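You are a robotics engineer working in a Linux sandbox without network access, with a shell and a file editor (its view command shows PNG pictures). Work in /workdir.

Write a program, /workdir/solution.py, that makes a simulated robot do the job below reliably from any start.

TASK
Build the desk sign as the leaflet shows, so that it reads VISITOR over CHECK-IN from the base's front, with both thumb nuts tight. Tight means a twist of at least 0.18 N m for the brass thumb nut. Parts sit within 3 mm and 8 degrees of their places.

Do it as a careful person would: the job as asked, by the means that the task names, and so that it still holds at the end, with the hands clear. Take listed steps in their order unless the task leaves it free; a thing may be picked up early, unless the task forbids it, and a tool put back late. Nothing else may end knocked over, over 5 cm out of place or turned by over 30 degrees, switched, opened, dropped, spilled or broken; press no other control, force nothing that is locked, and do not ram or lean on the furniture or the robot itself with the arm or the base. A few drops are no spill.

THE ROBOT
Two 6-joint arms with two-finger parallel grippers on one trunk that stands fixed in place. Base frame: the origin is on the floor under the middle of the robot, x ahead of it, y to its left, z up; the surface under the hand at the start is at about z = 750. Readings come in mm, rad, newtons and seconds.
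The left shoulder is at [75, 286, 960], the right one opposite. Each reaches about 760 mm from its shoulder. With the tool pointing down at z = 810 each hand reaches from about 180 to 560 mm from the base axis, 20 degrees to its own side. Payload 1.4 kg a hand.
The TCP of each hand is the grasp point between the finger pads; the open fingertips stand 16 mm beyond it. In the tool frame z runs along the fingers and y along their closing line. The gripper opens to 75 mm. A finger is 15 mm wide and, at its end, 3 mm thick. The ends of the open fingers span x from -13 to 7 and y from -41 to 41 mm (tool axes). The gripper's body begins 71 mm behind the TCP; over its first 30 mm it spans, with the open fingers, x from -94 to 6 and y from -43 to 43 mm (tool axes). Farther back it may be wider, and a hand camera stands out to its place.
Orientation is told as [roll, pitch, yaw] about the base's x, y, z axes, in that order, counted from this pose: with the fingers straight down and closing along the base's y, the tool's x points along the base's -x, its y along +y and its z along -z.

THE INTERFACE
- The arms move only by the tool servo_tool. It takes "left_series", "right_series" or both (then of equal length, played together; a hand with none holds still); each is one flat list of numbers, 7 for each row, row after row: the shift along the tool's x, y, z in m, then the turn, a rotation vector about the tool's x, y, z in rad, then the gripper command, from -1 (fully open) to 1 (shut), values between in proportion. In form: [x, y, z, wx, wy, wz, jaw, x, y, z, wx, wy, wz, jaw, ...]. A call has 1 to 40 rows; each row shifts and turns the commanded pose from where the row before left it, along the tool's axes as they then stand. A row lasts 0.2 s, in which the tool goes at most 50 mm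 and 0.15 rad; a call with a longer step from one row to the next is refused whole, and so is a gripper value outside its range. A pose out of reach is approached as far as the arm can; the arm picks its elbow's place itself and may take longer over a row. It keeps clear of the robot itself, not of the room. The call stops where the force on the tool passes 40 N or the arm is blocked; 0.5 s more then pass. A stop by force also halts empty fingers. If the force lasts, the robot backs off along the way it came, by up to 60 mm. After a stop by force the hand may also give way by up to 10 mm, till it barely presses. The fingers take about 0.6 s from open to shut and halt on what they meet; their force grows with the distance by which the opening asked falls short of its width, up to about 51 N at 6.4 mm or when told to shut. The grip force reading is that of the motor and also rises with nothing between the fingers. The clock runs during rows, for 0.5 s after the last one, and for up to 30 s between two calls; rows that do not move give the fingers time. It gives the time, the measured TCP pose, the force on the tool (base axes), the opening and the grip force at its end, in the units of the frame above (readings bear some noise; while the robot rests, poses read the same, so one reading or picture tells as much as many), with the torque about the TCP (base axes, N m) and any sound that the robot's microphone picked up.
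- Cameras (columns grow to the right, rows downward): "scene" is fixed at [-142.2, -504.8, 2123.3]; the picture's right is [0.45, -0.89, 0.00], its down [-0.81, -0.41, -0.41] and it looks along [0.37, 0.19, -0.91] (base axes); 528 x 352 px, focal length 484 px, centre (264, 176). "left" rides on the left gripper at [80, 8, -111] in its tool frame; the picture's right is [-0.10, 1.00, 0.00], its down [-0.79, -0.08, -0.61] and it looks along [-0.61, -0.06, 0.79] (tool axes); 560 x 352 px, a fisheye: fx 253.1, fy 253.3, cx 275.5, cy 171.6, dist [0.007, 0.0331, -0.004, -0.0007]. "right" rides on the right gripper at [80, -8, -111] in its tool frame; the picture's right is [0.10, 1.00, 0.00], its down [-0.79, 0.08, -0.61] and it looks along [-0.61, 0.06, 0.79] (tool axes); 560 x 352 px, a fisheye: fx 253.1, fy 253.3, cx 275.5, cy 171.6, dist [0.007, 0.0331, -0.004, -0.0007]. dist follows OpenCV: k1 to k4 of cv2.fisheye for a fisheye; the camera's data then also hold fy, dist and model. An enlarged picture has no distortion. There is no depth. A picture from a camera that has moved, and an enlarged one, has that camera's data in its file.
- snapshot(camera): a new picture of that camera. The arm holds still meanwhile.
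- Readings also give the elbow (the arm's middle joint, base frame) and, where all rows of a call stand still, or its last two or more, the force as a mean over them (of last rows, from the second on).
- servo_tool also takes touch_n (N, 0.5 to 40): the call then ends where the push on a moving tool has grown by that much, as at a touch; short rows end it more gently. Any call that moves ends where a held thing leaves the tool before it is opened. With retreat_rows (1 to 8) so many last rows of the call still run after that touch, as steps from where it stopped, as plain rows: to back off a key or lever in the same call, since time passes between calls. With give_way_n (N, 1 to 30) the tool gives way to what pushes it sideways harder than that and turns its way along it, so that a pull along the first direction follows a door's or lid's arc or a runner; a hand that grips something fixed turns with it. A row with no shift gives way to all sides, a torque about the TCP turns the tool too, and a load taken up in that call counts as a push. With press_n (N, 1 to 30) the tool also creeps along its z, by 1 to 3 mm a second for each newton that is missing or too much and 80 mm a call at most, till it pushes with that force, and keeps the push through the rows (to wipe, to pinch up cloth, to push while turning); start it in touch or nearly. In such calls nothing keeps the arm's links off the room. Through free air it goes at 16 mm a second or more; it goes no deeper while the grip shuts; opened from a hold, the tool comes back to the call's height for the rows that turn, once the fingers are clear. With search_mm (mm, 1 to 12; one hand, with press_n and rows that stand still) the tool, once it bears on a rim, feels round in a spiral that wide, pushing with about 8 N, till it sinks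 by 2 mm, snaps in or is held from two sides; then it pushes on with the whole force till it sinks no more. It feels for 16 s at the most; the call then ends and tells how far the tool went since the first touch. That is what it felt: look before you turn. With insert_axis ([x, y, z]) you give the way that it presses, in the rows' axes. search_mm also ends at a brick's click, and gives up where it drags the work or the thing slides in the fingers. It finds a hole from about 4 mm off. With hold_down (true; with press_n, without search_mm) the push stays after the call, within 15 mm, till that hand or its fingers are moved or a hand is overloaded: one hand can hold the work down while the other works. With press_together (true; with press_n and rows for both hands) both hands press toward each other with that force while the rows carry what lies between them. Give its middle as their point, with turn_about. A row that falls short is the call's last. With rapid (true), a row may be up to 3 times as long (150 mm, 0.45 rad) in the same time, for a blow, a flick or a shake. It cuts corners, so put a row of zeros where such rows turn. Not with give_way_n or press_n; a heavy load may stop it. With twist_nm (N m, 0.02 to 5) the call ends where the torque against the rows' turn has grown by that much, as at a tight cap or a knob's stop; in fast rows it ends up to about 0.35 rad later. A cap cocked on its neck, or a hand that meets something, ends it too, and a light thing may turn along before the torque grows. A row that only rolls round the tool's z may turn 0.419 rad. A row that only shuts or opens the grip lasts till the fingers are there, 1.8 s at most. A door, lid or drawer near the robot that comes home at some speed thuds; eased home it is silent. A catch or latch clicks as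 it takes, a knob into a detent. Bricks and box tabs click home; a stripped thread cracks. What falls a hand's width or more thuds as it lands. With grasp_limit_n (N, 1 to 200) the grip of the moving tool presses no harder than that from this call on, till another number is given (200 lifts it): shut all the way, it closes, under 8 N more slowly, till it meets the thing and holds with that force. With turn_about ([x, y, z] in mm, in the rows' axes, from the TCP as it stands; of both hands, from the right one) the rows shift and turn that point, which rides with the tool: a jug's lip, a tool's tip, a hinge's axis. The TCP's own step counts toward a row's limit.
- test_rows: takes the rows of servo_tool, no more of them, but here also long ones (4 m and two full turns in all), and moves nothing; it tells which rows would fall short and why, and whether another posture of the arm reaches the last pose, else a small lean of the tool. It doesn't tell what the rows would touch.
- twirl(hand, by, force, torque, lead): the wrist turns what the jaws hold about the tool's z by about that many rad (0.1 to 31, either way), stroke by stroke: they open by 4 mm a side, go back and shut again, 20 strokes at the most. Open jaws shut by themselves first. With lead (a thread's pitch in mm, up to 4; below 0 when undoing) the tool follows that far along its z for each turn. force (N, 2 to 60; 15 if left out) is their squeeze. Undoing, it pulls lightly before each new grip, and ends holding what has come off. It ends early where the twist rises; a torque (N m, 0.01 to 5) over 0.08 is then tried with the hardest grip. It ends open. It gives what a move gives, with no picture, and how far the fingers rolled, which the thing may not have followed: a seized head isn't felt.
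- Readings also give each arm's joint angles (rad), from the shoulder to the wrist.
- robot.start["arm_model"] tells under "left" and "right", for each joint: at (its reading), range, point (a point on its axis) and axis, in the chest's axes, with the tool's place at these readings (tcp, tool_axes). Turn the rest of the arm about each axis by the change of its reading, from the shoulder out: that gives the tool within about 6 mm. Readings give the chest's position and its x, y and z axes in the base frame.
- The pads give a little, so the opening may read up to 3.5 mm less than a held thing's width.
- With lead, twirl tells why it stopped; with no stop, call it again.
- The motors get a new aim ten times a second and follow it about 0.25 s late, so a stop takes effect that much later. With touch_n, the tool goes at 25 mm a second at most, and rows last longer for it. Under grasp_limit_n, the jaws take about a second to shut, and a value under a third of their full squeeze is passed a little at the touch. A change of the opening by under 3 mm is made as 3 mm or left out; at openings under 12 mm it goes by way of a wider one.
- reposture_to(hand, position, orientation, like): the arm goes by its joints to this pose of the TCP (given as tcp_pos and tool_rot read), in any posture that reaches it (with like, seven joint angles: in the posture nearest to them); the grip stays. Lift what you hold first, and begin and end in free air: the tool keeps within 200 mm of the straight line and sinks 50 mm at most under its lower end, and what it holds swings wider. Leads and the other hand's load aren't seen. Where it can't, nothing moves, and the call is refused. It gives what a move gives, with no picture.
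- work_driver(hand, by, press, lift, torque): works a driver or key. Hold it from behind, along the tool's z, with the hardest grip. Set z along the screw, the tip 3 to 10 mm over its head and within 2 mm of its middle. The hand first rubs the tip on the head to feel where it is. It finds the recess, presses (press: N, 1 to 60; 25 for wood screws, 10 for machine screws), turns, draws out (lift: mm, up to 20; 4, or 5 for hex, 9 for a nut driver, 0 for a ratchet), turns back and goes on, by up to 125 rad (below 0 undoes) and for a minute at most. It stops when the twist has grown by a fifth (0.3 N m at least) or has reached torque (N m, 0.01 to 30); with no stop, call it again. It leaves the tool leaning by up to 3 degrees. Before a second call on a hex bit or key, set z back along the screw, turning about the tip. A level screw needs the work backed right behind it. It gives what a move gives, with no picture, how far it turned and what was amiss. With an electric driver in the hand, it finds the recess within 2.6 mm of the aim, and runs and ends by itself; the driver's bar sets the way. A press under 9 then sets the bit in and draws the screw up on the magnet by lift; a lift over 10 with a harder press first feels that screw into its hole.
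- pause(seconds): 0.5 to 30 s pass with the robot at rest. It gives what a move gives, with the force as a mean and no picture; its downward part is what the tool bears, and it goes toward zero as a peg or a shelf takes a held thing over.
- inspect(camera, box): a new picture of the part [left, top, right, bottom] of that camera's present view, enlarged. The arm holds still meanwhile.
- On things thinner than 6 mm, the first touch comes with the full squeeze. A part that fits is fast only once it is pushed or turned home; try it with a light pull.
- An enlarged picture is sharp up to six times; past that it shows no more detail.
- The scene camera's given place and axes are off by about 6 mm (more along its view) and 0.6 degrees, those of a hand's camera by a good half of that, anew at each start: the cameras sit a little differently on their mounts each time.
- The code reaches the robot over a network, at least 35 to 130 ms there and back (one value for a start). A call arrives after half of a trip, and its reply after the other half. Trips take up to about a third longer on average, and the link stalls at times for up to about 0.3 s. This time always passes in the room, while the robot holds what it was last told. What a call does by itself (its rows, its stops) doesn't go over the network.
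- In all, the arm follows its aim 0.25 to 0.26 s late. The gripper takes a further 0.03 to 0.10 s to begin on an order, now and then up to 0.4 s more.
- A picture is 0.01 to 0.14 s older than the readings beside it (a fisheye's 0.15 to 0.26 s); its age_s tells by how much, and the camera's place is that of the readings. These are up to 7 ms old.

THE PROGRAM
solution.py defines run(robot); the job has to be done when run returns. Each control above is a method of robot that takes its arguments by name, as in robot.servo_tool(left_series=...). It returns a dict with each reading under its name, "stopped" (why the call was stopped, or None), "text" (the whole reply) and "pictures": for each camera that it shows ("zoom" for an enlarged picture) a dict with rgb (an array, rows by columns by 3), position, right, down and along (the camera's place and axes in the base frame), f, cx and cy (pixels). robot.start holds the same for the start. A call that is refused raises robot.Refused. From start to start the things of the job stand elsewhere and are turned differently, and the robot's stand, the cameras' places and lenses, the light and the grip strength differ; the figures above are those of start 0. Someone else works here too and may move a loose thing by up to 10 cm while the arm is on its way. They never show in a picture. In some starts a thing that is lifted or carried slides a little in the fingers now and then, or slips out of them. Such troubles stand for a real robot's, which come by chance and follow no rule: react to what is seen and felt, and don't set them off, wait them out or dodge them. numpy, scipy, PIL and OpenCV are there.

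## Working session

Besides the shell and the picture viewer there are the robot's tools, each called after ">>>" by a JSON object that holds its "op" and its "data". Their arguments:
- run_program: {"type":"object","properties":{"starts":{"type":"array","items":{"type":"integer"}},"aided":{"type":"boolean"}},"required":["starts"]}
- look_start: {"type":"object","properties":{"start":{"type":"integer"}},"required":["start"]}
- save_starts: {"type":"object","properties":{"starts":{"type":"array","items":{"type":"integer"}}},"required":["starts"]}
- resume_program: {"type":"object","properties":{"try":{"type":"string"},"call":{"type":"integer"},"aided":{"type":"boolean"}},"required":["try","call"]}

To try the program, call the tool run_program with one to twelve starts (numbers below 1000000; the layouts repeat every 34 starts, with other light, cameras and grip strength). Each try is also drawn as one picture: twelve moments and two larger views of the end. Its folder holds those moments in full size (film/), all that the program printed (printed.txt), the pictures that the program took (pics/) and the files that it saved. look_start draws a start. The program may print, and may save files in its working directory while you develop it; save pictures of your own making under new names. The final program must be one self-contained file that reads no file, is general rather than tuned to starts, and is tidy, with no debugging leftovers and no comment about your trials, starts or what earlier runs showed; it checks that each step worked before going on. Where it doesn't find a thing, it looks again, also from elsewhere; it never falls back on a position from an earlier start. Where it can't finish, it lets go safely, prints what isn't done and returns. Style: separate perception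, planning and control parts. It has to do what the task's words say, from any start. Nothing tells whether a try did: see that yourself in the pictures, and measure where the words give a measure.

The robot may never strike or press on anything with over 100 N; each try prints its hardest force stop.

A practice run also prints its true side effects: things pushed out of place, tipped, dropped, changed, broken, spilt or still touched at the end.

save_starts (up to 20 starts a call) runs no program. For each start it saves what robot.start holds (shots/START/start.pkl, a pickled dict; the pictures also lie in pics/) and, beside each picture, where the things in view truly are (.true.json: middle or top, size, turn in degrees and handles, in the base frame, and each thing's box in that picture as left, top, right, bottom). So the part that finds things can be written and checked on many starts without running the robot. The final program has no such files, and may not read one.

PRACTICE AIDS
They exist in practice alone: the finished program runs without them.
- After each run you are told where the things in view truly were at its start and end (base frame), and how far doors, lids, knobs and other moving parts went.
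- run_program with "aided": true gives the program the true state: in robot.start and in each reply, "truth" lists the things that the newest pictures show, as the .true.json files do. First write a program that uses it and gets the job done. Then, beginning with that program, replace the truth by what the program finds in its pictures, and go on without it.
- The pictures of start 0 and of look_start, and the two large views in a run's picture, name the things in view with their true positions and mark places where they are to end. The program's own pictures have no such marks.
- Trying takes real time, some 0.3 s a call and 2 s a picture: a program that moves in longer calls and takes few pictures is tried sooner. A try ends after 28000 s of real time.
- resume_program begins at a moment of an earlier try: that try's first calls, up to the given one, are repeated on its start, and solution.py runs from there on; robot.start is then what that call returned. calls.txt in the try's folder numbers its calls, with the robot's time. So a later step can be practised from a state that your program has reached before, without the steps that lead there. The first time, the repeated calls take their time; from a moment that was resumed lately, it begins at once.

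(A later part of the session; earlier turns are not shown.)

```bash
cd /workdir; head -125 runs/004_start0/printed.txt | cut -c1-170; ls runs/004_start0/pics; cat runs/004_start0/pics/122*.json
```

```text
/workdir/runs/004_start0 ['.link', 'solution.py', 'printed.txt', 'pics'] 2 True
mm 0.057939767837524414
zero 0.8 [251.4, -474.7, 971.0] [-0.004, 0.01, -0.007] [0.9, 0.7, 0.5] [0.02, -0.02, -0.03] 75.0 [-0.635, 0.086, 0.0, 1.775, 1.288, 1.58, -0.627] None [] 0.62
t: 0.8
left_tcp_pos: [264.3, 71.3, 997.8]
left_tool_rot: [0.002, -0.003, -0.01]
left_wrist_force: [-0.6, 0.2, 0.1]
left_mean force: [0.0, -0.22, -0.06]
left_moment: [0.01, 0.01, -0.02]
left_finger_gap: 75.0
left_grasp_force: 0.1
left_joint angles: [0.747, 0.253, 0.0, 1.468, 1.419, 1.574, 0.737]
left_elbow: [123.2, 241.9, 1216.1]
right_tcp_pos: [251.4, -474.7, 971.0]
right_tool_rot: [-0.004, 0.01, -0.007]
right_wrist_force: [0.9, 0.7, 0.5]
right_mean force: [0.05, -0.07, 0.14]
right_moment: [0.02, -0.02, -0.03]
right_finger_gap: 75.0
right_grasp_force: 0.1
right_joint angles: [-0.635, 0.086, 0.0, 1.775, 1.288, 1.58, -0.627]
right_elbow: [94.0, -325.1, 1223.1]
right joints allow a turn about the tool's z of: [2.793, -1.396]
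chest position: [0.2, -0.0, 960.0]
chest axes: [[1.0, 0.0, 0.0], [0.0, 1.0, 0.0], [0.0, 0.0, 1.0]]
dict_keys(['stopped', 'text', 't', 'left_tcp_pos', 'left_tool_rot', 'left_wrist_force', 'left_mean force', 'left_moment', 'left_finger_gap', 'left_grasp_force', 'left_joi
zero 1.6 [251.4, -474.7, 971.0] [-0.004, 0.01, -0.007] [0.0, -0.7, 0.2] [0.02, -0.02, -0.01] 75.0 [-0.635, 0.086, 0.0, 1.775, 1.288, 1.58, -0.627] None [] 0.6
zero 2.3 [251.4, -474.7, 971.0] [-0.004, 0.01, -0.007] [0.5, -0.1, 0.1] [0.01, 0.0, 0.01] 75.0 [-0.635, 0.086, 0.0, 1.775, 1.288, 1.58, -0.627] None [] 0.45
zero 3.1 [251.4, -474.7, 971.0] [-0.004, 0.01, -0.007] [-0.7, 0.4, -0.6] [-0.04, 0.02, 0.03] 75.0 [-0.635, 0.086, 0.0, 1.775, 1.288, 1.58, -0.627] None [] 0.39
x+1 3.9 [251.1, -475.0, 971.0] [-0.004, 0.01, -0.009] [1.1, 0.1, 0.4] [-0.01, -0.01, -0.01] 75.0 [-0.635, 0.086, 0.0, 1.775, 1.288, 1.58, -0.627] None [] 0.55
x+1 4.6 [251.1, -475.0, 971.0] [-0.004, 0.01, -0.009] [1.3, -1.8, 1.4] [-0.01, 0.04, -0.01] 75.0 [-0.635, 0.086, 0.0, 1.775, 1.288, 1.58, -0.627] None [] 0.54
x+1 5.4 [250.9, -475.2, 971.0] [-0.004, 0.01, -0.011] [2.2, -1.5, 1.5] [0.03, -0.01, -0.07] 75.0 [-0.637, 0.086, 0.0, 1.775, 1.288, 1.58, -0.627] None [] 0.4
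x+1 6.1 [250.8, -475.2, 971.0] [-0.004, 0.01, -0.011] [4.0, -2.1, 1.7] [0.0, 0.03, -0.06] 75.0 [-0.637, 0.086, 0.0, 1.775, 1.288, 1.58, -0.627] None [] 0.8
x+1 6.9 [250.4, -475.0, 970.8] [-0.004, 0.01, -0.011] [4.4, -2.7, 1.1] [0.0, 0.01, -0.07] 75.0 [-0.637, 0.086, 0.0, 1.775, 1.288, 1.58, -0.628] None [] 0.58
x+1 7.6 [249.6, -474.7, 970.0] [-0.002, 0.014, -0.011] [5.8, -1.5, 2.6] [-0.01, 0.0, -0.08] 75.0 [-0.639, 0.086, 0.0, 1.778, 1.288, 1.58, -0.628] None [] 0.49
x+1 8.4 [248.3, -475.2, 969.7] [0.0, 0.016, -0.013] [5.6, -2.0, 2.1] [-0.05, 0.04, -0.08] 75.0 [-0.642, 0.084, 0.0, 1.78, 1.288, 1.58, -0.63] None [] 0.68
x+1 9.1 [247.3, -474.6, 969.4] [0.0, 0.016, -0.011] [5.3, -1.9, 2.3] [0.02, 0.04, -0.05] 75.0 [-0.642, 0.08, 0.0, 1.785, 1.288, 1.58, -0.632] None [] 0.71
x+1 9.9 [245.9, -474.9, 969.5] [0.0, 0.016, -0.013] [5.9, -1.0, 2.8] [0.02, 0.02, -0.04] 75.0 [-0.646, 0.079, 0.0, 1.789, 1.288, 1.58, -0.634] None [] 0.46
x+1 10.7 [244.5, -474.2, 969.8] [0.0, 0.016, -0.013] [4.5, -2.5, 1.5] [0.03, 0.04, -0.06] 75.0 [-0.648, 0.073, 0.0, 1.794, 1.288, 1.58, -0.635] None [] 0.49
x-1 11.4 [244.3, -474.5, 969.8] [0.0, 0.016, -0.013] [4.4, -1.1, 1.4] [0.0, 0.01, -0.09] 75.0 [-0.648, 0.073, 0.0, 1.794, 1.288, 1.58, -0.637] None [] 0.63
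x-1 12.2 [244.3, -474.4, 969.8] [0.0, 0.016, -0.013] [2.6, -1.7, 1.6] [0.02, 0.02, -0.04] 75.0 [-0.648, 0.073, 0.0, 1.794, 1.288, 1.58, -0.637] None [] 0.46
x-1 12.9 [244.3, -474.4, 969.7] [0.0, 0.016, -0.013] [2.1, -0.6, 0.0] [-0.01, 0.01, -0.01] 75.0 [-0.648, 0.073, 0.0, 1.794, 1.288, 1.58, -0.637] None [] 0.48
x-1 13.7 [244.4, -474.1, 969.7] [0.0, 0.018, -0.011] [0.5, -0.2, -0.7] [0.01, 0.03, -0.02] 75.0 [-0.648, 0.073, 0.0, 1.794, 1.288, 1.58, -0.635] None [] 0.57
x-1 14.4 [244.8, -473.8, 969.7] [0.0, 0.016, -0.011] [0.3, -0.9, -0.4] [0.04, 0.03, 0.02] 75.0 [-0.646, 0.073, 0.0, 1.794, 1.288, 1.58, -0.635] None [] 0.63
x-1 15.2 [244.9, -473.7, 969.7] [0.0, 0.016, -0.009] [0.7, -0.1, 0.8] [0.01, 0.01, 0.01] 75.0 [-0.644, 0.073, 0.0, 1.794, 1.288, 1.58, -0.635] None [] 0.63
x-1 16.0 [245.3, -473.6, 969.5] [0.0, 0.016, -0.009] [-0.6, 0.3, -1.3] [-0.03, 0.05, 0.01] 75.0 [-0.644, 0.073, 0.0, 1.794, 1.288, 1.58, -0.635] None [] 0.63
x-1 16.7 [245.5, -473.5, 969.5] [0.0, 0.016, -0.007] [-3.8, 2.1, -2.0] [0.0, 0.01, 0.03] 75.0 [-0.642, 0.073, 0.0, 1.794, 1.288, 1.58, -0.635] None [] 0.84
x-1 17.5 [245.5, -473.5, 969.6] [0.0, 0.016, -0.007] [-3.3, 1.0, -1.6] [-0.03, 0.01, 0.02] 75.0 [-0.642, 0.073, 0.0, 1.794, 1.288, 1.58, -0.635] None [] 0.61
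x-1 18.2 [245.7, -473.4, 969.6] [0.0, 0.016, -0.007] [-4.0, 1.5, -2.4] [-0.01, -0.01, 0.06] 75.0 [-0.642, 0.073, 0.0, 1.794, 1.288, 1.58, -0.635] None [] 0.62
x-1 19.0 [245.9, -473.4, 969.6] [0.0, 0.016, -0.007] [-5.7, 3.4, -2.7] [0.01, 0.01, 0.03] 75.0 [-0.642, 0.073, 0.0, 1.792, 1.288, 1.58, -0.635] None [] 0.65
x-1 19.7 [247.4, -473.7, 970.2] [0.0, 0.014, -0.005] [-4.9, 2.9, -2.7] [0.02, 0.03, 0.05] 75.0 [-0.639, 0.077, 0.0, 1.789, 1.288, 1.58, -0.634] None [] 0.59
y+1 20.5 [247.8, -473.4, 970.2] [0.0, 0.014, -0.005] [-4.7, 2.8, -2.5] [0.03, 0.01, 0.05] 75.0 [-0.637, 0.077, 0.0, 1.787, 1.288, 1.58, -0.632] None [] 0.51
y+1 21.3 [248.4, -472.4, 970.2] [-0.002, 0.014, -0.005] [-4.2, 0.9, -1.7] [-0.01, -0.02, 0.07] 75.0 [-0.634, 0.077, 0.0, 1.787, 1.288, 1.58, -0.628] None [] 0.48
y+1 22.0 [248.6, -472.2, 970.3] [-0.002, 0.014, -0.005] [-4.0, 2.0, -2.2] [-0.01, 0.02, 0.06] 75.0 [-0.634, 0.077, 0.0, 1.787, 1.288, 1.58, -0.628] None [] 0.78
y+1 22.8 [249.5, -471.0, 970.2] [-0.002, 0.014, -0.003] [-3.9, 0.3, -1.2] [-0.01, -0.01, 0.06] 75.0 [-0.628, 0.077, 0.0, 1.787, 1.288, 1.58, -0.623] None [] 0.59
y+1 23.6 [249.9, -470.5, 970.3] [-0.002, 0.014, -0.005] [-3.7, 0.8, -2.0] [0.02, -0.01, 0.03] 75.0 [-0.625, 0.077, 0.0, 1.787, 1.288, 1.58, -0.621] None [] 0.56
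y+1 24.3 [250.5, -469.9, 970.2] [-0.002, 0.014, -0.005] [-2.6, 0.0, -0.9] [-0.03, 0.03, 0.06] 75.0 [-0.621, 0.077, 0.0, 1.787, 1.288, 1.58, -0.618] None [] 0.48
y+1 25.1 [250.6, -469.8, 970.2] [-0.002, 0.014, -0.005] [-2.3, 0.0, -0.7] [-0.03, 0.0, 0.06] 75.0 [-0.621, 0.077, 0.0, 1.787, 1.288, 1.58, -0.616] None [] 0.54
y+1 25.8 [251.1, -469.2, 970.2] [-0.002, 0.014, -0.005] [-1.5, -0.4, -1.1] [-0.03, -0.01, 0.07] 75.0 [-0.62, 0.077, 0.0, 1.787, 1.288, 1.58, -0.614] None [] 0.57
y+1 26.6 [251.9, -468.0, 970.0] [-0.002, 0.012, -0.005] [-0.1, -2.5, 0.0] [0.04, 0.05, 0.06] 75.0 [-0.614, 0.077, 0.0, 1.787, 1.288, 1.58, -0.609] None [] 0.51
y+1 27.3 [252.5, -467.1, 970.2] [-0.002, 0.012, -0.005] [0.4, -2.8, 0.9] [0.02, 0.02, 0.06] 75.0 [-0.611, 0.077, 0.0, 1.787, 1.288, 1.58, -0.606] None [] 0.65
y-1 28.1 [252.4, -467.0, 970.3] [-0.002, 0.012, -0.005] [0.9, -0.4, -0.4] [-0.01, 0.0, 0.05] 75.0 [-0.611, 0.077, 0.0, 1.787, 1.288, 1.58, -0.604] None [] 0.45
y-1 28.9 [252.4, -467.1, 970.2] [-0.002, 0.012, -0.005] [-0.1, -0.2, 0.5] [0.02, -0.01, 0.04] 75.0 [-0.611, 0.077, 0.0, 1.787, 1.288, 1.58, -0.606] None [] 0.45
y-1 29.6 [252.1, -467.6, 970.2] [-0.002, 0.012, -0.007] [0.0, 0.1, -0.1] [0.01, 0.03, -0.01] 75.0 [-0.613, 0.077, 0.0, 1.787, 1.288, 1.58, -0.606] None [] 0.53
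y-1 30.4 [251.9, -467.6, 970.2] [-0.002, 0.012, -0.009] [-0.3, -0.2, -0.5] [-0.03, 0.0, -0.01] 75.0 [-0.614, 0.077, 0.0, 1.787, 1.288, 1.58, -0.606] None [] 0.53
y-1 31.1 [251.6, -467.9, 970.3] [-0.002, 0.014, -0.011] [-1.9, 1.3, -1.8] [0.01, -0.02, -0.05] 75.0 [-0.616, 0.077, 0.0, 1.787, 1.288, 1.58, -0.606] None [] 0.61
y-1 31.9 [251.6, -468.1, 970.2] [-0.002, 0.012, -0.011] [-1.2, 2.1, -1.6] [-0.02, -0.01, -0.02] 75.0 [-0.616, 0.077, 0.0, 1.787, 1.288, 1.58, -0.606] None [] 0.63
y-1 32.6 [251.6, -468.1, 970.3] [-0.002, 0.012, -0.011] [-2.7, 2.2, -1.6] [0.02, 0.0, -0.04] 75.0 [-0.616, 0.077, 0.0, 1.787, 1.288, 1.58, -0.606] None [] 0.8
y-1 33.4 [251.8, -468.6, 970.3] [-0.002, 0.012, -0.011] [-2.4, 2.5, -1.7] [0.0, -0.03, -0.05] 75.0 [-0.616, 0.077, 0.0, 1.785, 1.288, 1.58, -0.606] None [] 0.58
y-1 34.1 [251.4, -469.3, 970.1] [-0.002, 0.012, -0.012] [-2.6, 3.4, -1.0] [-0.02, -0.01, -0.07] 75.0 [-0.62, 0.077, 0.0, 1.785, 1.288, 1.58, -0.607] None [] 0.63
y-1 34.9 [250.6, -470.2, 970.3] [-0.002, 0.012, -0.012] [-3.9, 4.5, -3.1] [0.01, -0.01, -0.07] 75.0 [-0.623, 0.079, 0.0, 1.785, 1.288, 1.58, -0.611] None [] 0.61
y-1 35.6 [250.7, -470.6, 969.8] [-0.001, 0.014, -0.012] [-3.1, 4.2, -2.7] [0.03, -0.02, -0.03] 75.0 [-0.625, 0.08, 0.0, 1.784, 1.288, 1.58, -0.613] None [] 0.57
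y-1 36.4 [250.7, -471.0, 970.0] [-0.001, 0.014, -0.012] [-3.1, 4.4, -3.5] [-0.03, 0.03, -0.04] 75.0 [-0.627, 0.08, 0.0, 1.784, 1.288, 1.58, -0.614] None [] 0.62
z+1 37.2 [250.7, -471.3, 969.7] [-0.001, 0.014, -0.012] [-3.4, 4.0, -2.4] [-0.01, 0.04, -0.04] 75.0 [-0.627, 0.082, 0.0, 1.784, 1.288, 1.58, -0.614] None [] 0.63
z+1 37.9 [250.6, -471.8, 969.7] [-0.001, 0.014, -0.012] [-3.1, 3.3, -1.2] [0.03, 0.0, -0.04] 75.0 [-0.628, 0.084, 0.0, 1.784, 1.286, 1.58, -0.616] None [] 0.78
z+1 38.7 [250.7, -472.1, 969.4] [-0.001, 0.014, -0.012] [-1.6, 3.8, -1.7] [0.03, 0.05, -0.06] 75.0 [-0.628, 0.084, 0.0, 1.784, 1.286, 1.58, -0.618] None [] 0.54
z+1 39.4 [251.6, -472.8, 969.3] [-0.003, 0.011, -0.012] [-1.1, 2.4, 0.1] [0.07, 0.05, -0.05] 75.0 [-0.628, 0.084, 0.0, 1.784, 1.281, 1.58, -0.618] None [] 0.58
z+1 40.2 [251.9, -473.2, 969.3] [-0.005, 0.009, -0.01] [-1.7, 1.6, 0.2] [0.03, 0.04, -0.09] 75.0 [-0.628, 0.084, 0.0, 1.784, 1.279, 1.58, -0.618] None [] 0.54
z+1 41.0 [252.6, -473.6, 968.9] [-0.007, 0.007, -0.01] [-1.3, 1.0, 0.1] [0.01, 0.06, -0.05] 75.0 [-0.63, 0.084, 0.0, 1.784, 1.276, 1.58, -0.618] None [] 0.56
z+1 41.7 [253.4, -474.3, 968.5] [-0.009, 0.004, -0.01] [-0.4, 2.3, 1.2] [0.02, 0.02, -0.04] 75.0 [-0.63, 0.084, 0.0, 1.784, 1.272, 1.58, -0.62] None [] 0.68
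z+1 42.5 [253.8, -475.0, 968.3] [-0.011, 0.0, -0.011] [0.1, 1.8, 1.3] [0.06, 0.03, -0.03] 75.0 [-0.63, 0.084, 0.0, 1.784, 1.267, 1.58, -0.62] None [] 0.59
z+1 43.3 [254.1, -475.2, 968.1] [-0.012, -0.002, -0.011] [0.4, 0.6, 0.1] [-0.01, 0.09, -0.06] 75.0 [-0.63, 0.084, 0.0, 1.784, 1.265, 1.58, -0.62] None [] 0.89
z+1 44.0 [254.9, -475.8, 968.0] [-0.014, -0.003, -0.011] [1.0, 1.1, 2.4] [0.01, 0.06, -0.07] 75.0 [-0.63, 0.086, 0.0, 1.784, 1.262, 1.58, -0.62] None [] 0.62
z-1 44.8 [255.1, -475.9, 967.8] [-0.014, -0.003, -0.011] [0.0, 1.2, 2.3] [-0.01, 0.05, -0.03] 75.0 [-0.63, 0.086, 0.0, 1.784, 1.26, 1.58, -0.62] None [] 0.56
z-1 45.5 [255.0, -475.9, 967.7] [-0.014, -0.003, -0.012] [-0.6, 1.5, 1.9] [0.02, 0.01, -0.04] 75.0 [-0.63, 0.087, 0.0, 1.784, 1.26, 1.58, -0.62] None [] 0.6
z-1 46.3 [254.9, -475.9, 967.7] [-0.014, -0.003, -0.012] [-1.1, 0.9, 0.3] [0.01, -0.01, -0.02] 75.0 [-0.63, 0.087, 0.0, 1.784, 1.262, 1.58, -0.62] None [] 0.6
z-1 47.1 [254.8, -475.8, 967.7] [-0.012, -0.002, -0.012] [-0.9, 1.9, -0.7] [0.0, -0.05, -0.04] 75.0 [-0.63, 0.087, 0.0, 1.784, 1.262, 1.58, -0.62] None [] 0.59
z-1 47.8 [254.7, -475.8, 967.7] [-0.012, -0.002, -0.012] [-1.6, 2.4, -1.3] [-0.04, -0.01, -0.04] 75.0 [-0.632, 0.087, 0.0, 1.784, 1.262, 1.58, -0.62] None [] 0.59
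z-1 48.6 [254.5, -475.6, 967.8] [-0.012, -0.002, -0.012] [-2.0, 2.7, -1.1] [-0.07, -0.04, -0.03] 75.0 [-0.632, 0.087, 0.0, 1.784, 1.264, 1.58, -0.62] None [] 0.72
z-1 49.3 [253.6, -475.2, 967.9] [-0.01, 0.002, -0.012] [-1.7, 1.4, -1.5] [-0.05, -0.04, -0.01] 75.0 [-0.632, 0.087, 0.0, 1.784, 1.267, 1.58, -0.62] None [] 0.51
z-1 50.1 [253.2, -474.7, 967.9] [-0.007, 0.005, -0.012] [-3.1, 3.8, -1.5] [-0.02, -0.05, -0.05] 75.0 [-0.632, 0.087, 0.0, 1.784, 1.271, 1.58, -0.62] None [] 0.58
z-1 50.9 [252.9, -474.5, 968.0] [-0.007, 0.007, -0.012] [-3.4, 2.2, -3.1] [-0.04, -0.04, -0.03] 75.0 [-0.632, 0.087, 0.0, 1.784, 1.272, 1.58, -0.62] None [] 0.58
z-1 51.6 [252.0, -474.0, 968.5] [-0.006, 0.011, -0.012] [-3.1, 3.8, -2.5] [-0.02, -0.04, -0.05] 75.0 [-0.632, 0.087, 0.0, 1.782, 1.278, 1.58, -0.62] None [] 0.43
z-1 52.4 [251.6, -473.5, 969.0] [-0.004, 0.011, -0.012] [-3.4, 3.2, -1.9] [-0.01, -0.02, -0.02] 75.0 [-0.632, 0.087, 0.0, 1.78, 1.281, 1.58, -0.62] None [] 0.47
z-1 53.1 [251.2, -473.2, 969.2] [-0.002, 0.012, -0.012] [-3.7, 3.0, -3.4] [0.0, -0.06, -0.06] 75.0 [-0.632, 0.087, 0.0, 1.78, 1.285, 1.58, -0.62] None [] 0.58
z-1 53.9 [251.6, -473.7, 970.8] [-0.004, 0.012, -0.012] [-3.9, 4.2, -3.6] [0.01, -0.08, -0.06] 75.0 [-0.632, 0.087, 0.0, 1.773, 1.288, 1.58, -0.62] None [] 0.76
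z-1 54.6 [251.5, -473.6, 971.6] [-0.002, 0.012, -0.012] [-2.9, 3.3, -3.0] [-0.02, -0.05, -0.07] 75.0 [-0.632, 0.087, 0.0, 1.77, 1.293, 1.58, -0.62] None [] 0.57
wz+ 55.4 [251.6, -473.7, 972.6] [-0.004, 0.012, -0.012] [-2.7, 3.7, -3.3] [-0.06, -0.04, -0.03] 75.0 [-0.632, 0.087, 0.0, 1.766, 1.297, 1.58, -0.62] None [] 0.59
wz+ 56.3 [251.5, -473.7, 972.6] [-0.002, 0.012, -0.014] [-3.2, 3.2, -2.1] [-0.04, -0.06, 0.02] 75.0 [-0.632, 0.087, 0.0, 1.766, 1.297, 1.58, -0.618] None [] 0.63
wz+ 57.1 [251.5, -473.7, 972.7] [-0.002, 0.012, -0.014] [-3.5, 3.3, -3.5] [-0.02, -0.03, 0.02] 75.0 [-0.632, 0.087, 0.0, 1.766, 1.297, 1.58, -0.618] None [] 0.4
wz+ 57.8 [251.4, -473.7, 972.8] [-0.002, 0.012, -0.014] [-3.1, 3.7, -2.5] [0.0, -0.06, 0.01] 75.0 [-0.632, 0.087, 0.0, 1.765, 1.299, 1.58, -0.618] None [] 0.44
wz+ 58.6 [251.4, -473.7, 972.9] [-0.002, 0.012, -0.016] [-3.0, 3.9, -3.0] [-0.06, -0.05, 0.04] 75.0 [-0.632, 0.087, 0.0, 1.765, 1.299, 1.58, -0.618] None [] 0.53
wz+ 59.3 [251.7, -473.7, 973.2] [-0.004, 0.012, -0.019] [-4.2, 3.2, -2.7] [0.0, -0.05, 0.07] 75.0 [-0.632, 0.087, 0.0, 1.763, 1.299, 1.58, -0.613] None [] 0.59
wz+ 60.1 [251.7, -473.6, 973.3] [-0.004, 0.013, -0.023] [-3.5, 3.8, -2.3] [-0.02, -0.05, 0.04] 75.0 [-0.632, 0.087, 0.0, 1.763, 1.299, 1.58, -0.609] None [] 0.4
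wz+ 60.9 [251.8, -473.5, 973.7] [-0.004, 0.011, -0.03] [-3.0, 3.1, -3.1] [-0.07, -0.03, 0.06] 75.0 [-0.632, 0.089, 0.0, 1.761, 1.3, 1.58, -0.602] None [] 0.4
wz+ 61.6 [251.8, -473.5, 973.8] [-0.003, 0.01, -0.031] [-4.1, 3.2, -2.6] [0.0, -0.03, 0.06] 75.0 [-0.634, 0.089, 0.0, 1.759, 1.3, 1.58, -0.602] None [] 0.52
wz+ 62.4 [252.0, -473.3, 973.8] [-0.004, 0.01, -0.038] [-3.7, 3.3, -2.9] [-0.02, 0.0, 0.03] 75.0 [-0.634, 0.089, 0.0, 1.759, 1.3, 1.58, -0.595] None [] 0.43
wz- 63.1 [252.0, -473.4, 973.8] [-0.004, 0.01, -0.038] [-2.9, 2.9, -2.7] [-0.02, -0.02, 0.04] 75.0 [-0.634, 0.089, 0.0, 1.759, 1.3, 1.58, -0.595] None [] 0.4
wz- 63.9 [252.0, -473.5, 973.9] [-0.004, 0.01, -0.037] [-2.9, 3.1, -2.1] [-0.03, -0.01, 0.0] 75.0 [-0.634, 0.089, 0.0, 1.759, 1.3, 1.58, -0.595] None [] 0.6
wz- 64.6 [252.1, -473.6, 973.9] [-0.003, 0.011, -0.038] [-3.6, 4.0, -2.7] [-0.03, -0.05, -0.01] 75.0 [-0.634, 0.089, 0.0, 1.759, 1.3, 1.58, -0.595] None [] 0.59
wz- 65.4 [252.1, -473.6, 974.0] [-0.004, 0.01, -0.037] [-2.6, 3.2, -1.9] [-0.01, -0.03, 0.01] 75.0 [-0.634, 0.089, 0.0, 1.759, 1.3, 1.58, -0.597] None [] 0.52
wz- 66.2 [252.2, -473.7, 974.0] [-0.005, 0.01, -0.037] [-3.0, 2.9, -2.6] [0.0, -0.04, -0.01] 75.0 [-0.634, 0.089, 0.0, 1.759, 1.3, 1.58, -0.597] None [] 0.41
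wz- 66.9 [252.3, -473.8, 974.0] [-0.005, 0.009, -0.035] [-2.5, 2.4, -1.4] [0.01, 0.01, -0.06] 75.0 [-0.634, 0.089, 0.0, 1.759, 1.299, 1.58, -0.597] None [] 0.43
wz- 67.7 [252.5, -473.9, 974.0] [-0.005, 0.009, -0.035] [-2.5, 2.7, -1.6] [-0.02, -0.01, -0.08] 75.0 [-0.634, 0.089, 0.0, 1.758, 1.299, 1.58, -0.599] None [] 0.67
wz- 68.4 [252.5, -474.1, 974.1] [-0.005, 0.009, -0.028] [-2.8, 2.5, -1.6] [-0.02, -0.04, -0.09] 75.0 [-0.634, 0.089, 0.0, 1.758, 1.3, 1.58, -0.606] None [] 0.52
wz- 69.2 [252.5, -474.2, 974.1] [-0.005, 0.009, -0.026] [-1.6, 2.8, -2.3] [-0.01, 0.01, -0.05] 75.0 [-0.634, 0.089, 0.0, 1.758, 1.3, 1.58, -0.607] None [] 0.42
wz- 70.0 [252.6, -474.3, 974.2] [-0.005, 0.009, -0.021] [-1.5, 1.4, -0.5] [-0.03, -0.01, -0.08] 75.0 [-0.632, 0.089, 0.0, 1.758, 1.3, 1.58, -0.613] None [] 0.61
wz- 70.7 [252.5, -474.9, 974.1] [-0.005, 0.009, -0.014] [-1.8, 1.0, -0.1] [-0.02, -0.02, -0.08] 75.0 [-0.634, 0.089, 0.0, 1.758, 1.299, 1.58, -0.62] None [] 0.5
wz- 71.5 [252.6, -475.0, 974.1] [-0.005, 0.009, -0.011] [-1.4, 1.4, -0.3] [-0.01, -0.01, -0.1] 75.0 [-0.634, 0.089, 0.0, 1.758, 1.299, 1.58, -0.623] None [] 0.54
wz- 72.2 [252.7, -475.2, 974.1] [-0.005, 0.008, -0.004] [-1.5, 0.9, -0.2] [0.02, -0.02, -0.01] 75.0 [-0.632, 0.089, 0.0, 1.758, 1.299, 1.58, -0.63] None [] 0.58
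wz- 73.0 [252.7, -475.3, 974.1] [-0.005, 0.008, -0.002] [-1.3, 1.7, -1.7] [0.02, 0.01, -0.03] 75.0 [-0.632, 0.089, 0.0, 1.758, 1.299, 1.58, -0.63] None [] 0.53
y-90 74.1 [255.7, -562.5, 973.9] [-0.017, 0.0, -0.007] [-2.9, 3.8, -3.4] [0.0, -0.06, -0.03] 75.0 [-0.826, 0.311, 0.0, 1.491, 1.328, 1.583, -0.819] None [] 0.91
zero 75.3 [253.7, -561.9, 974.5] [-0.009, 0.009, 0.009] [-4.6, 5.7, -3.2] [-0.01, -0.04, -0.09] 75.0 [-0.827, 0.312, 0.0, 1.487, 1.342, 1.583, -0.836] None [] 0.83
y+90 76.4 [252.5, -479.6, 974.2] [0.007, 0.025, 0.038] [2.5, -3.1, 2.3] [0.02, 0.05, 0.1] 75.0 [-0.639, 0.112, 0.0, 1.735, 1.318, 1.58, -0.679] None [] 1.15
zero 77.6 [253.8, -478.9, 973.4] [0.003, 0.019, 0.021] [3.8, -4.0, 1.2] [0.06, 0.05, 0.06] 75.0 [-0.637, 0.112, 0.0, 1.738, 1.309, 1.58, -0.658] None [] 0.7
000_left.json
000_left.png
000_right.json
000_right.png
000_scene.json
000_scene.png
139_right.json
139_right.pngcat: 'runs/004_start0/pics/122*.json': No such file or directory
```

```bash
cd /workdir; cat shots/3/pics/000_left.true.json | python3 -c "
import json,sys
for t in json.load(sys.stdin)['things']: print(t)"; cat > dev.py <<'EOF'
import json,pickle,numpy as np,cv2
from scipy.spatial.transform import Rotation as Rot
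from scipy.optimize import least_squares
def camR(p):
    R=np.array([p['right'],p['down'],p['along']],float).T
    u,_,vt=np.linalg.svd(R); return u@vt
def proj_c(p,X):
    if p.get('model')=='fisheye':
        r=np.hypot(X[...,0],X[...,1]); th=np.arctan2(r,X[...,2]); k=p['dist']; t2=th*th
        d=th*(1+t2*(k[0]+t2*(k[1]+t2*(k[2]+t2*k[3]))))/np.maximum(r,1e-9)
        return np.stack([p['f']*X[...,0]*d+p['cx'],p['fy']*X[...,1]*d+p['cy']],-1)
    return np.stack([p['f']*X[...,0]/X[...,2]+p['cx'],p.get('fy',p['f'])*X[...,1]/X[...,2]+p['cy']],-1)
def corners(t):
    s=np.array(t['size'])/2; C=np.array([[a,b,c] for a in(-1,1) for b in(-1,1) for c in(-1,1)])*s
    return Rot.from_euler('z',t['yaw'],degrees=True).apply(C)+t['centre']
def pose_from_boxes(p,things):
    ts=[t for t in things if 'box' in t and 'tile' in t['name'] and t['tilt']==0]
    C=np.array([corners(t) for t in ts]); B=np.array([t['box'] for t in ts],float)
    R0=camR(p); p0=np.array(p['position'])
    def res(x):
        R=Rot.from_rotvec(x[:3]).as_matrix()@R0
        uv=proj_c(p,(C-p0-x[3:6])@R)
        return (np.concatenate([uv.min(1),uv.max(1)],1)-B+[-x[6],-x[6],x[7],x[7]]).ravel()
    s=least_squares(res,np.zeros(8),loss='soft_l1',f_scale=3,x_scale=[.01]*3+[5]*3+[1,1])
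    s=least_squares(res,s.x,loss='cauchy',f_scale=.5,x_scale=[.01]*3+[5]*3+[1,1])
    return s.x,res(s.x),len(ts)
EOF
python3 - <<'EOF'
from dev import *
np.set_printoptions(precision=1,suppress=True,linewidth=200)
for s in range(16):
    d=pickle.load(open(f'shots/{s}/start.pkl','rb'))
    for c in ['scene','left','right']:
        p=d['pictures'][c]; th=json.load(open(f'shots/{s}/pics/000_{c}.true.json'))['things']
        x,r,n=pose_from_boxes(p,th)
        e=''
        if c!='scene':
            v=np.array(d[c+'_tcp_pos'])-p['position']; e=x[3:6]+Rot.from_rotvec(x[:3]).apply(v)-v
        print(s,c,n,'rot',np.degrees(x[:3]),'pos',x[3:6],x[6:],'med',round(np.median(abs(r)),2),'tcp',e)
EOF
```

```text
{'name': 'slotted rail', 'centre': [567.0, -183.0, 771.0], 'size': [336.0, 28.0, 14.0], 'yaw': -92.0, 'tilt': 0, 'foot_top_z': [764.0, 778.0], 'box': [75, 203, 157, 226]}
{'name': 'top rail', 'centre': [505.0, -181.0, 769.0], 'size': [336.0, 28.0, 10.0], 'yaw': -92.0, 'tilt': 0, 'foot_top_z': [764.0, 774.0], 'box': [63, 183, 178, 206]}
{'name': 'letter c tile', 'centre': [415.0, 267.0, 774.0], 'size': [30.0, 13.0, 48.0], 'yaw': 15.0, 'tilt': 0, 'foot_top_z': [750.0, 798.0], 'box': [342, 121, 359, 154]}
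{'name': 'letter h tile', 'centre': [444.0, -484.0, 779.0], 'size': [30.0, 13.0, 48.0], 'yaw': -93.0, 'tilt': 0, 'foot_top_z': [755.0, 803.0], 'box': [12, 176, 29, 192]}
{'name': 'letter e tile', 'centre': [574.0, 14.0, 774.0], 'size': [30.0, 13.0, 48.0], 'yaw': 18.0, 'tilt': 0, 'foot_top_z': [750.0, 798.0], 'box': [216, 204, 224, 230]}
{'name': 'letter c tile', 'centre': [255.0, -279.0, 774.0], 'size': [30.0, 13.0, 48.0], 'yaw': 32.0, 'tilt': 0, 'foot_top_z': [750.0, 798.0], 'box': [15, 79, 48, 109]}
{'name': 'letter k tile', 'centre': [665.0, -505.0, 774.0], 'size': [30.0, 13.0, 48.0], 'yaw': -71.0, 'tilt': 0, 'foot_top_z': [750.0, 798.0], 'box': [55, 229, 72, 250]}
{'name': 'dash tile', 'centre': [375.0, 152.0, 779.0], 'size': [30.0, 13.0, 48.0], 'yaw': -90.0, 'tilt': 0, 'foot_top_z': [755.0, 803.0], 'box': [263, 111, 287, 132]}
{'name': 'letter i tile', 'centre': [450.0, 100.0, 779.0], 'size': [30.0, 13.0, 48.0], 'yaw': -90.0, 'tilt': 0, 'foot_top_z': [755.0, 803.0], 'box': [236, 154, 257, 177]}
{'name': 'letter n tile', 'centre': [309.0, -289.0, 774.0], 'size': [30.0, 13.0, 48.0], 'yaw': -24.0, 'tilt': 0, 'foot_top_z': [750.0, 798.0], 'box': [28, 107, 53, 134]}
{'name': 'letter v tile', 'centre': [309.0, -102.0, 774.0], 'size': [30.0, 13.0, 48.0], 'yaw': -150.0, 'tilt': 0, 'foot_top_z': [750.0, 798.0], 'box': [94, 86, 127, 117]}
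{'name': 'letter i tile', 'centre': [516.0, -540.0, 779.0], 'size': [30.0, 13.0, 48.0], 'yaw': -93.0, 'tilt': 0, 'foot_top_z': [755.0, 803.0], 'box': [17, 198, 34, 214]}
{'name': 'letter s tile', 'centre': [525.0, 152.0, 779.0], 'size': [30.0, 13.0, 48.0], 'yaw': -90.0, 'tilt': 0, 'foot_top_z': [755.0, 803.0], 'box': [273, 187, 292, 209]}
{'name': 'letter i tile', 'centre': [437.0, -634.0, 774.0], 'size': [30.0, 13.0, 48.0], 'yaw': -39.0, 'tilt': 0, 'foot_top_z': [750.0, 798.0], 'box': [-12, 173, 3, 193]}
{'name': 'letter t tile', 'centre': [254.0, -143.0, 774.0], 'size': [30.0, 13.0, 48.0], 'yaw': 178.0, 'tilt': 0, 'foot_top_z': [750.0, 798.0], 'box': [63, 60, 97, 92]}
{'name': 'letter o tile', 'centre': [546.0, -378.0, 774.0], 'size': [30.0, 13.0, 48.0], 'yaw': -164.0, 'tilt': 0, 'foot_top_z': [750.0, 798.0], 'box': [58, 199, 79, 223]}
0 scene 13 rot [ 0.2 -0.5  0.2] pos [ 1.1  2.3 -2.1] [ 1.5 -2.5] med 0.22 tcp 
0 left 13 rot [-2.4 -2.5  4.3] pos [ -9.8 -13.6  -2.5] [-2.5  2.6] med 0.29 tcp [ -4.4 -11.9   1.5]
0 right 12 rot [-0.3  2.1  1.6] pos [ 2.2 -4.5 -1.4] [ 1.8 -1.2] med 0.64 tcp [-2.2 -2.9 -4.2]
1 scene 13 rot [-1.4 -0.5 -0.3] pos [ 0.4 10.5 -9.2] [-1.2  0.2] med 0.17 tcp 
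1 left 11 rot [-1.1 -1.9  1.9] pos [-0.4  3.8 -4.3] [-4.4  4.6] med 0.45 tcp [ 3.4  4.5 -1.5]
1 right 12 rot [ 0.  -0.7  1.4] pos [-8.3 -6.7  8.4] [ 1.5 -1.3] med 0.38 tcp [-7.3 -4.8  9.4]
2 scene 12 rot [1.  0.4 0.1] pos [ 7.5  0.5 12.8] [ 2.3 -3. ] med 0.26 tcp 
2 left 13 rot [ 0.5  1.9 -3.3] pos [ 9.7 11.7  5.5] [-2.7  2.7] med 0.47 tcp [5.4 8.1 2.8]
2 right 14 rot [-3.5 -4.2  1.9] pos [-18.2  -6.1  -2. ] [ 0.7 -0.8] med 0.69 tcp [-10.4 -10.    3.9]
3 scene 13 rot [-0.2 -0.1 -0.4] pos [7.7 0.9 0.7] [ 0.1 -0.9] med 0.25 tcp 
3 left 14 rot [ 2.  -0.8  1.8] pos [0.2 1.4 3.4] [-5.   5.6] med 0.61 tcp [1.9 7.8 4.3]
3 right 14 rot [-0.7 -2.1  2.5] pos [-5.7 -1.  -2.7] [-3.1  2.8] med 0.54 tcp [-2.1  1.2  0.2]
4 scene 12 rot [ 0.2 -0.2  0.5] pos [  3.7  -4.8 -11.7] [-0.7 -0. ] med 0.24 tcp 
4 left 14 rot [-0.9 -0.7  2.4] pos [-7.   7.8  2.5] [-6.5  6.8] med 0.91 tcp [-5.3  9.5  3.6]
4 right 14 rot [ 0.  -2.3  0.7] pos [ 0.1 -5.3 -2.1] [-2.5  2.9] med 0.76 tcp [ 4.4 -4.3  1.2]
5 scene 11 rot [-0.6 -0.5 -0.1] pos [-15.6  -2.3  -4.5] [-4.4  3. ] med 0.3 tcp 
5 left 14 rot [-0.9  0.7  2. ] pos [ 5.1 -5.1  2.3] [-0.9  0.6] med 0.45 tcp [ 3.9 -3.9  1.4]
5 right 14 rot [-1.3  0.9  0.9] pos [-1.7 -0.6  5.8] [ 3.4 -2.9] med 0.36 tcp [-3.5 -1.9  4.5]
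6 scene 11 rot [0.1 1.6 0.8] pos [15.5  7.4  9.5] [ 0.8 -1.5] med 0.25 tcp 
6 left 12 rot [ 2.9 -2.2  2. ] pos [-6.2 -3.1 -6.9] [-2.3  1.7] med 0.96 tcp [-1.8  5.3 -3.9]
6 right 14 rot [ 0.4 -0.4 -1. ] pos [-2.2 -3.3  2.9] [ 3.8 -4.1] med 0.51 tcp [-1.3 -3.9  3.5]
7 scene 13 rot [-0.4  0.3  0.7] pos [10.5 -5.5 -7.7] [-3.7  2.6] med 0.22 tcp 
7 left 13 rot [-1.3  1.4  1.5] pos [ 4.8  4.4 -3.9] [0.2 0.2] med 0.64 tcp [ 2.3  3.9 -5.7]
7 right 13 rot [2.3 0.3 0.1] pos [5.5 2.5 1.8] [-1.4  1.1] med 0.58 tcp [4.9 7.1 1.8]
8 scene 14 rot [ 0.5  1.7 -0.1] pos [-0.6  4.3 11.2] [-3.9  3.4] med 0.17 tcp 
8 left 13 rot [ 0.9 -1.6  0.4] pos [ 0.6 -3.8 -5.7] [-1.8  2.8] med 0.64 tcp [ 3.8 -1.6 -3.5]
8 right 12 rot [1.7 2.9 0.8] pos [9.9 1.1 2.5] [ 4.6 -4.1] med 0.51 tcp [ 4.2  5.5 -1.2]
9 scene 12 rot [-0.1  0.5  0.1] pos [ 0.5 17.2 -8.1] [-1.3  0.4] med 0.24 tcp 
9 left 11 rot [-0.6  2.6  0.5] pos [6.2 6.1 6.7] [-1.3  0.5] med 0.36 tcp [1.1 5.5 3.3]
9 right 11 rot [ 2.6 -2.5  4.3] pos [-6.6 -8.6 -5.2] [-2.4  0.8] med 0.38 tcp [-2.9  2.4 -1.2]
10 scene 11 rot [ 0.2 -0.   0.1] pos [ 0.  -6.8 -7.7] [-1.2  0.1] med 0.21 tcp 
10 left 13 rot [ 1.5 -1.2  0.4] pos [-6.1 -6.3 -0.1] [ 1.3 -1.3] med 0.46 tcp [-3.7 -2.9  1.5]
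10 right 12 rot [ 1.  -1.6  5.4] pos [  1.9 -10.3  -6.2] [ 0.1 -0.5] med 0.36 tcp [ 3.9 -0.9 -3.8]
11 scene 12 rot [-0.  -0.3  0.1] pos [-4.3 11.1 11.7] [ 1.1 -1.9] med 0.22 tcp 
11 left 14 rot [-0.7 -1.   0.2] pos [-5.8 -2.  -2.4] [ 3.4 -3.6] med 0.57 tcp [-3.9 -3.  -0.9]
11 right 14 rot [ 2.2 -1.1  0.1] pos [-5.4 -6.4 -0.9] [ 2.9 -2.9] med 0.84 tcp [-3.4 -2.   0.9]
12 scene 13 rot [0.5 0.2 0.5] pos [-1.5 -6.8 -4.7] [ 2.2 -3.1] med 0.22 tcp 
12 left 11 rot [-1.9 -4.6  2.1] pos [ -7.1  -6.4 -16.9] [-0.6  0.8] med 0.66 tcp [ 1.9 -6.9 -9.9]
12 right 12 rot [ 4.2 -1.8 -2.5] pos [3.5 2.7 0.1] [-3.7  4.5] med 0.71 tcp [7.3 7.3 3.2]
13 scene 13 rot [ 0.7 -0.   0.2] pos [-9.3  1.7  3.1] [-0.1 -1.3] med 0.22 tcp 
13 left 12 rot [3.4 0.3 0.4] pos [ 4.8 -1.4  2.1] [-6.9  6.3] med 0.65 tcp [4.1 5.7 1.4]
13 right 13 rot [-2.3 -5.8 -2.3] pos [-16.7  -3.3  -3.9] [-1.7  1.3] med 0.45 tcp [ -5.7 -11.    4.5]
14 scene 12 rot [-0.3  0.3 -0.7] pos [-0.   5.7  3.4] [-0.4 -0.7] med 0.25 tcp 
14 left 13 rot [-1.1 -1.8  0.5] pos [-10.4  -6.5   2.8] [ 0.  -0.9] med 0.7 tcp [-7.  -7.8  5.5]
14 right 12 rot [1.6 4.8 2.1] pos [11.5  4.5  5.1] [ 3.3 -3.3] med 0.41 tcp [ 1.6 10.4 -0.7]
15 scene 11 rot [0.4 0.6 0.1] pos [ 25.4 -13.2  -8.4] [-1.6  0.5] med 0.24 tcp 
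15 left 12 rot [ 0.3 -5.6  2.6] pos [ -9.8  -1.3 -14.1] [-7.1  5.4] med 0.61 tcp [ 0.8  3.1 -5.6]
15 right 13 rot [0.9 2.6 1.2] pos [8.3 5.1 7.3] [-0.7  0.1] med 0.7 tcp [3.  8.5 3.9]
```

```bash
cd /workdir; python3 - <<'EOF'
import pickle,numpy as np
np.set_printoptions(precision=3,suppress=True,linewidth=200)
for s in [0,1,5,8,21,28,32]:
  d=pickle.load(open(f'shots/{s}/start.pkl','rb'))
  for side in ['left','right']:
    m=d['arm_model'][side]; P=np.array(m['point']); A=np.array(m['axis']); q=np.array(m['at']); R=np.array(m['tool_axes']).T; tcp=np.array(m['tcp'])
    sg=-A[0,2]
    az=q[0]*A[0,2]; e=np.array([np.cos(az),np.sin(az),0]); n=np.array([-np.sin(az),np.cos(az),0])
    rz=lambda p:np.array([(p-P[0])@e,p[2]])
    S,E,W4=rz(P[1]),rz(P[3]),rz(P[4])
    u=E-S; f=W4-E
    W=P[5]+A[5]*((P[6]-P[5])@A[5]); w=rz(W)-W4
    t=R.T@(tcp-W)
    # angles measured downward from horizontal
    a1=-np.arctan2(u[1],u[0]); a2=-np.arctan2(f[1],f[0]); a3=-np.arctan2(w[1],w[0])
    print(side,S,np.linalg.norm(u).round(2),np.linalg.norm(f).round(2),np.linalg.norm(w).round(2),((W-P[0])@n).round(2),t,np.array([a1-q[1],a2-q[1]-q[3],a3-q[1]-q[3]-q[4]]).round(4),'q5',(q[5]-np.pi/2).round(4),(R[:,2]@n).round(4),'q6',q[6].round(4),np.arctan2(-R[:,0]@n,-R[:,0]@e).round(4))
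print(m['range'],d['arm_model']['left']['range'])
EOF
```

```text
left [20.026  0.   ] 263.99 252.29 73.98 0.01 [ 44.015  -0.035 166.357] [-1.571 -1.811 -1.571] q5 0.0035 0.0035 q6 0.7369 0.737
right [19.961  0.   ] 263.98 252.19 73.95 -0.01 [ 43.947  -0.024 166.308] [-1.571 -1.811 -1.571] q5 0.0091 -0.009 q6 -0.6268 0.6267
left [19.997  0.   ] 263.99 252.26 74.04 -0.04 [ 44.035   0.06  166.274] [-1.571 -1.811 -1.571] q5 0.0084 0.0083 q6 -0.5739 -0.5738
right [19.972  0.   ] 263.96 252.17 74.03 -0.05 [ 44.019   0.023 166.301] [-1.571 -1.811 -1.571] q5 0.0066 -0.0066 q6 -0.5608 0.5608
left [20.025  0.   ] 263.96 252.24 73.99 0.0 [ 44.036   0.036 166.24 ] [-1.571 -1.811 -1.571] q5 0.0038 0.0038 q6 0.6822 0.6822
right [20.019  0.   ] 263.98 252.3 73.94 0.03 [ 44.021   0.027 166.309] [-1.571 -1.811 -1.571] q5 0.004 -0.004 q6 -0.5114 0.5114
left [20.002  0.   ] 264.0 252.21 74.05 0.06 [ 44.038   0.001 166.231] [-1.571 -1.811 -1.572] q5 -0.0133 -0.0132 q6 0.55 0.5499
right [19.983  0.   ] 264.05 252.22 74.03 -0.01 [ 44.011   0.072 166.28 ] [-1.571 -1.811 -1.571] q5 0.0086 -0.0085 q6 -0.6152 0.6152
left [20.032  0.   ] 264.0 252.21 74.01 0.0 [ 44.001   0.02  166.295] [-1.571 -1.811 -1.571] q5 0.0042 0.0041 q6 0.733 0.7332
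right [19.961  0.   ] 264.02 252.27 73.99 0.04 [ 44.098   0.013 166.348] [-1.571 -1.811 -1.571] q5 0.0009 -0.0009 q6 -0.6255 0.6256
left [19.972  0.   ] 263.99 252.2 74.0 0.07 [ 44.008  -0.04  166.283] [-1.571 -1.811 -1.571] q5 0.0026 0.0026 q6 0.7154 0.7155
right [20.  0.] 264.05 252.15 74.03 -0.02 [ 44.037  -0.049 166.326] [-1.571 -1.811 -1.571] q5 0.0005 -0.0006 q6 -0.0115 0.0115
left [20.003  0.   ] 264.01 252.25 74.0 -0.07 [ 44.056   0.035 166.249] [-1.571 -1.811 -1.571] q5 0.0096 0.0095 q6 -0.4231 -0.4232
right [19.972  0.   ] 264.03 252.28 73.98 -0.01 [ 43.979  -0.007 166.34 ] [-1.571 -1.811 -1.57 ] q5 0.0056 -0.0056 q6 -0.7198 0.7199
[[-2.58309, 3.01942], [-1.53589, 2.05949], [0.0, 0.0], [0.03491, 3.05433], [-1.53589, 1.53589], [0.03491, 3.10669], [-2.05949, 2.05949]] [[-2.58309, 3.01942], [-1.53589, 2.05949], [0.0, 0.0], [0.03491, 3.05433], [-1.53589, 1.53589], [0.03491, 3.10669], [-2.05949, 2.05949]]
```

```bash
cd /workdir; cat > xl.py <<'EOF'
"""experiment helpers"""
import numpy as np, pickle, time
from scipy.spatial.transform import Rotation as Rot
np.set_printoptions(precision=3,suppress=True,linewidth=200)
R0=np.diag([-1.,1,-1]); SG={'right':1,'left':-1}
def rx(a): c,s=np.cos(a),np.sin(a); return np.array([[1,0,0],[0,c,-s],[0,s,c]])
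def ry(a): c,s=np.cos(a),np.sin(a); return np.array([[c,0,s],[0,1,0],[-s,0,c]])
def rz(a): c,s=np.cos(a),np.sin(a); return np.array([[c,-s,0],[s,c,0],[0,0,1]])
def T(R=np.eye(3),p=(0,0,0)):
    M=np.eye(4); M[:3,:3]=R; M[:3,3]=p; return M
def inv(M): return T(M[:3,:3].T,-M[:3,:3].T@M[:3,3])
L1,L2,L3,BEND=264.,252.24,74.,1.811; TOOL=np.array([44,0,166.3])
LO=np.array([-2.5,-1.536,.035,-1.536,-1.536,-2.059]); HI=np.array([2.5,2.059,3.054,1.536,1.536,2.059])
def canon(side,q): s=SG[side]; return np.array([s*q[0],q[1],q[3],q[4],-s*(q[5]-np.pi/2),s*q[6]])
def fk(side,c):
    a1=c[1]-np.pi/2; a2=c[1]+c[2]-BEND; a3=c[1]+c[2]+c[3]-np.pi/2
    r=20+L1*np.cos(a1)+L2*np.cos(a2)+L3*np.cos(a3); z=960-L1*np.sin(a1)-L2*np.sin(a2)-L3*np.sin(a3)
    R=rz(c[0])@ry(a3-np.pi/2)@rx(c[4])@R0@rz(c[5])
    return T(R,np.array([60+r*np.cos(c[0]),-300*SG[side]+r*np.sin(c[0]),z])+R@TOOL)
def ik(side,M,margin=0.02):
    R=M[:3,:3]; W=M[:3,3]-R@TOOL-[60,-300*SG[side],960]
    az=np.arctan2(W[1],W[0]); Q=rz(-az)@R; z=Q[:,2]
    roll=np.arcsin(np.clip(z[1],-1,1)); th=np.arctan2(-z[0],-z[2]); a3=th+np.pi/2
    S=(ry(th)@rx(roll)@R0).T@Q; spin=np.arctan2(S[1,0],S[0,0])
    r=np.hypot(W[0],W[1])-20-L3*np.cos(a3); h=-W[2]-L3*np.sin(a3)
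    k=(r*r+h*h-L1*L1-L2*L2)/(2*L1*L2)
    if abs(k)>1: return None
    b=np.arccos(k); a1=np.arctan2(h,r)-np.arctan2(L2*np.sin(b),L1+L2*np.cos(b)); a2=a1+b
    c=np.array([az,a1+np.pi/2,a2-a1-np.pi/2+BEND,0,roll,spin]); c[3]=a3+np.pi/2-c[1]-c[2]
    return c if np.all(c>LO+margin) and np.all(c<HI-margin) else None
def pose(x,y,z,yaw=0,pitch=0,roll=0):
    "degrees; pitch, roll about the yawed axes"
    return T(rz(np.radians(yaw))@ry(np.radians(pitch))@rx(np.radians(roll))@R0,(x,y,z))
def read(r,side): return T(Rot.from_euler('xyz',r[side+'_tool_rot']).as_matrix()@R0,r[side+'_tcp_pos'])
class X:
    def __init__(s,robot):
        s.robot=robot; s.last=robot.start; s.cmd={k:read(robot.start,k) for k in SG}; s.jaw={k:-1. for k in SG}; s.log=[]; s.pics=[]
    def q(s,side): return canon(side,s.last[side+'_joint angles'])
    def tcp(s,side): return read(s.last,side)
    def path(s,side,Ms,settle=2,**kw):
        rows=[]; c=s.cmd[side]
        for M in Ms:
            d=inv(c)@M; rows.append([*(d[:3,3]/1000),*Rot.from_matrix(d[:3,:3]).as_rotvec(),s.jaw[side]]); c=M
        rows+=[[0]*6+[s.jaw[side]]]*settle
        for i in range(0,len(rows),40):
            r=s.robot.servo_tool(**{side+'_series':[float(v) for w in rows[i:i+40] for v in w]},**kw); s.last=r
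            if r['stopped']: break
        s.cmd[side]=c
        if r['stopped'] or 'short' in r['text']:
            print('STOP',r['stopped'],[l for l in r['text'].split('\n') if 'short' in l]); s.cmd[side]=s.tcp(side)
        s.log.append((side,s.cmd[side],{k:v for k,v in r.items() if k not in('pictures','text')}))
        return r
    def joints(s,side,c1,settle=2,speed=1,**kw):
        c0=ik(side,s.cmd[side],-1)
        for n in range(1,200):
            Ms=[fk(side,c0+(c1-c0)*i/n) for i in range(n+1)]
            D=[inv(a)@b for a,b in zip(Ms,Ms[1:])]
            if all(np.linalg.norm(d[:3,3])<45*speed and Rot.from_matrix(d[:3,:3]).magnitude()<.14*speed for d in D): break
        return s.path(side,Ms[1:],settle,**kw)
    def line(s,side,M,step=40,settle=2,**kw):
        A=s.cmd[side]; w=Rot.from_matrix(M[:3,:3]@A[:3,:3].T).as_rotvec(); d=M[:3,3]-A[:3,3]
        n=int(max(1,np.ceil(np.linalg.norm(d)/step),np.ceil(np.linalg.norm(w)/.14)))
        return s.path(side,[T(Rot.from_rotvec(w*i/n).as_matrix()@A[:3,:3],A[:3,3]+d*i/n) for i in range(1,n+1)],settle,**kw)
    def grip(s,side,gap,**kw):
        s.jaw[side]=float(np.clip(1-2*gap/75,-1,1)); return s.path(side,[],3,**kw)
    def snap(s,side,tag='',box=None):
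        r=s.robot.snapshot(camera=side) if box is None else s.robot.inspect(camera=side,box=[float(b) for b in box])
        p=dict(r['pictures'][side if box is None else 'zoom']); p.update(side=side,tag=tag,truth=r.get('truth'),reading={k:v for k,v in s.last.items() if k not in('pictures','text','truth')},cmd=s.cmd.get(side))
        s.pics.append(p); return p
    def save(s): pickle.dump(dict(log=s.log,pics=s.pics),open('data.pkl','wb'))
EOF
cat > solution.py <<'EOF'
import sys; sys.path.insert(0,'/workdir')
from xl import *
def run(robot):
    x=X(robot); rng=np.random.default_rng(1)
    print(type(robot.start.get('truth')), str(robot.start.get('truth'))[:300])
    for side in ['right','left']:
        print(side, fk(side,x.q(side))[:3,3], x.tcp(side)[:3,3], ik(side,x.tcp(side))-x.q(side))
    x.joints('left',ik('left',pose(250,520,990,50)))
    side='right'
    try:
        base=ik(side,pose(330,-330,975,0))
        for j in range(6):
            for d in (.15,-.15):
                c=base.copy(); c[j]+=d*(0.5 if j in(1,2) else 1); x.joints(side,c,0); x.joints(side,base,4); x.snap(side,f'back{j}{d}')
        for j in range(6):
            for d in ((-.5,-.25,.25,.5,.75) if j==0 else (-1.9,-1.4,-.7,.7,1.4,1.9) if j==5 else (-.6,-.3,.3,.6) if j==4 else (-.6,-.3) if j==3 else (-.3,-.15)):
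                c=base.copy(); c[j]+=d; x.joints(side,c,4); x.snap(side,f'sweep{j}{d}')
        n=0
        while n<40:
            M=pose(rng.uniform(200,480),rng.uniform(-620,50),rng.uniform(945,1020),rng.uniform(-120,120),rng.uniform(-20,20),rng.uniform(-20,20))
            c=ik(side,M)
            if c is None: continue
            c0=x.q(side)
            if min(fk(side,c0+(c-c0)*t)[2,3] for t in np.linspace(0,1,10))<940: continue
            x.joints(side,c,4); x.snap(side,'rand'); n+=1
    finally: x.save()
EOF
```

```text
(no output)
```

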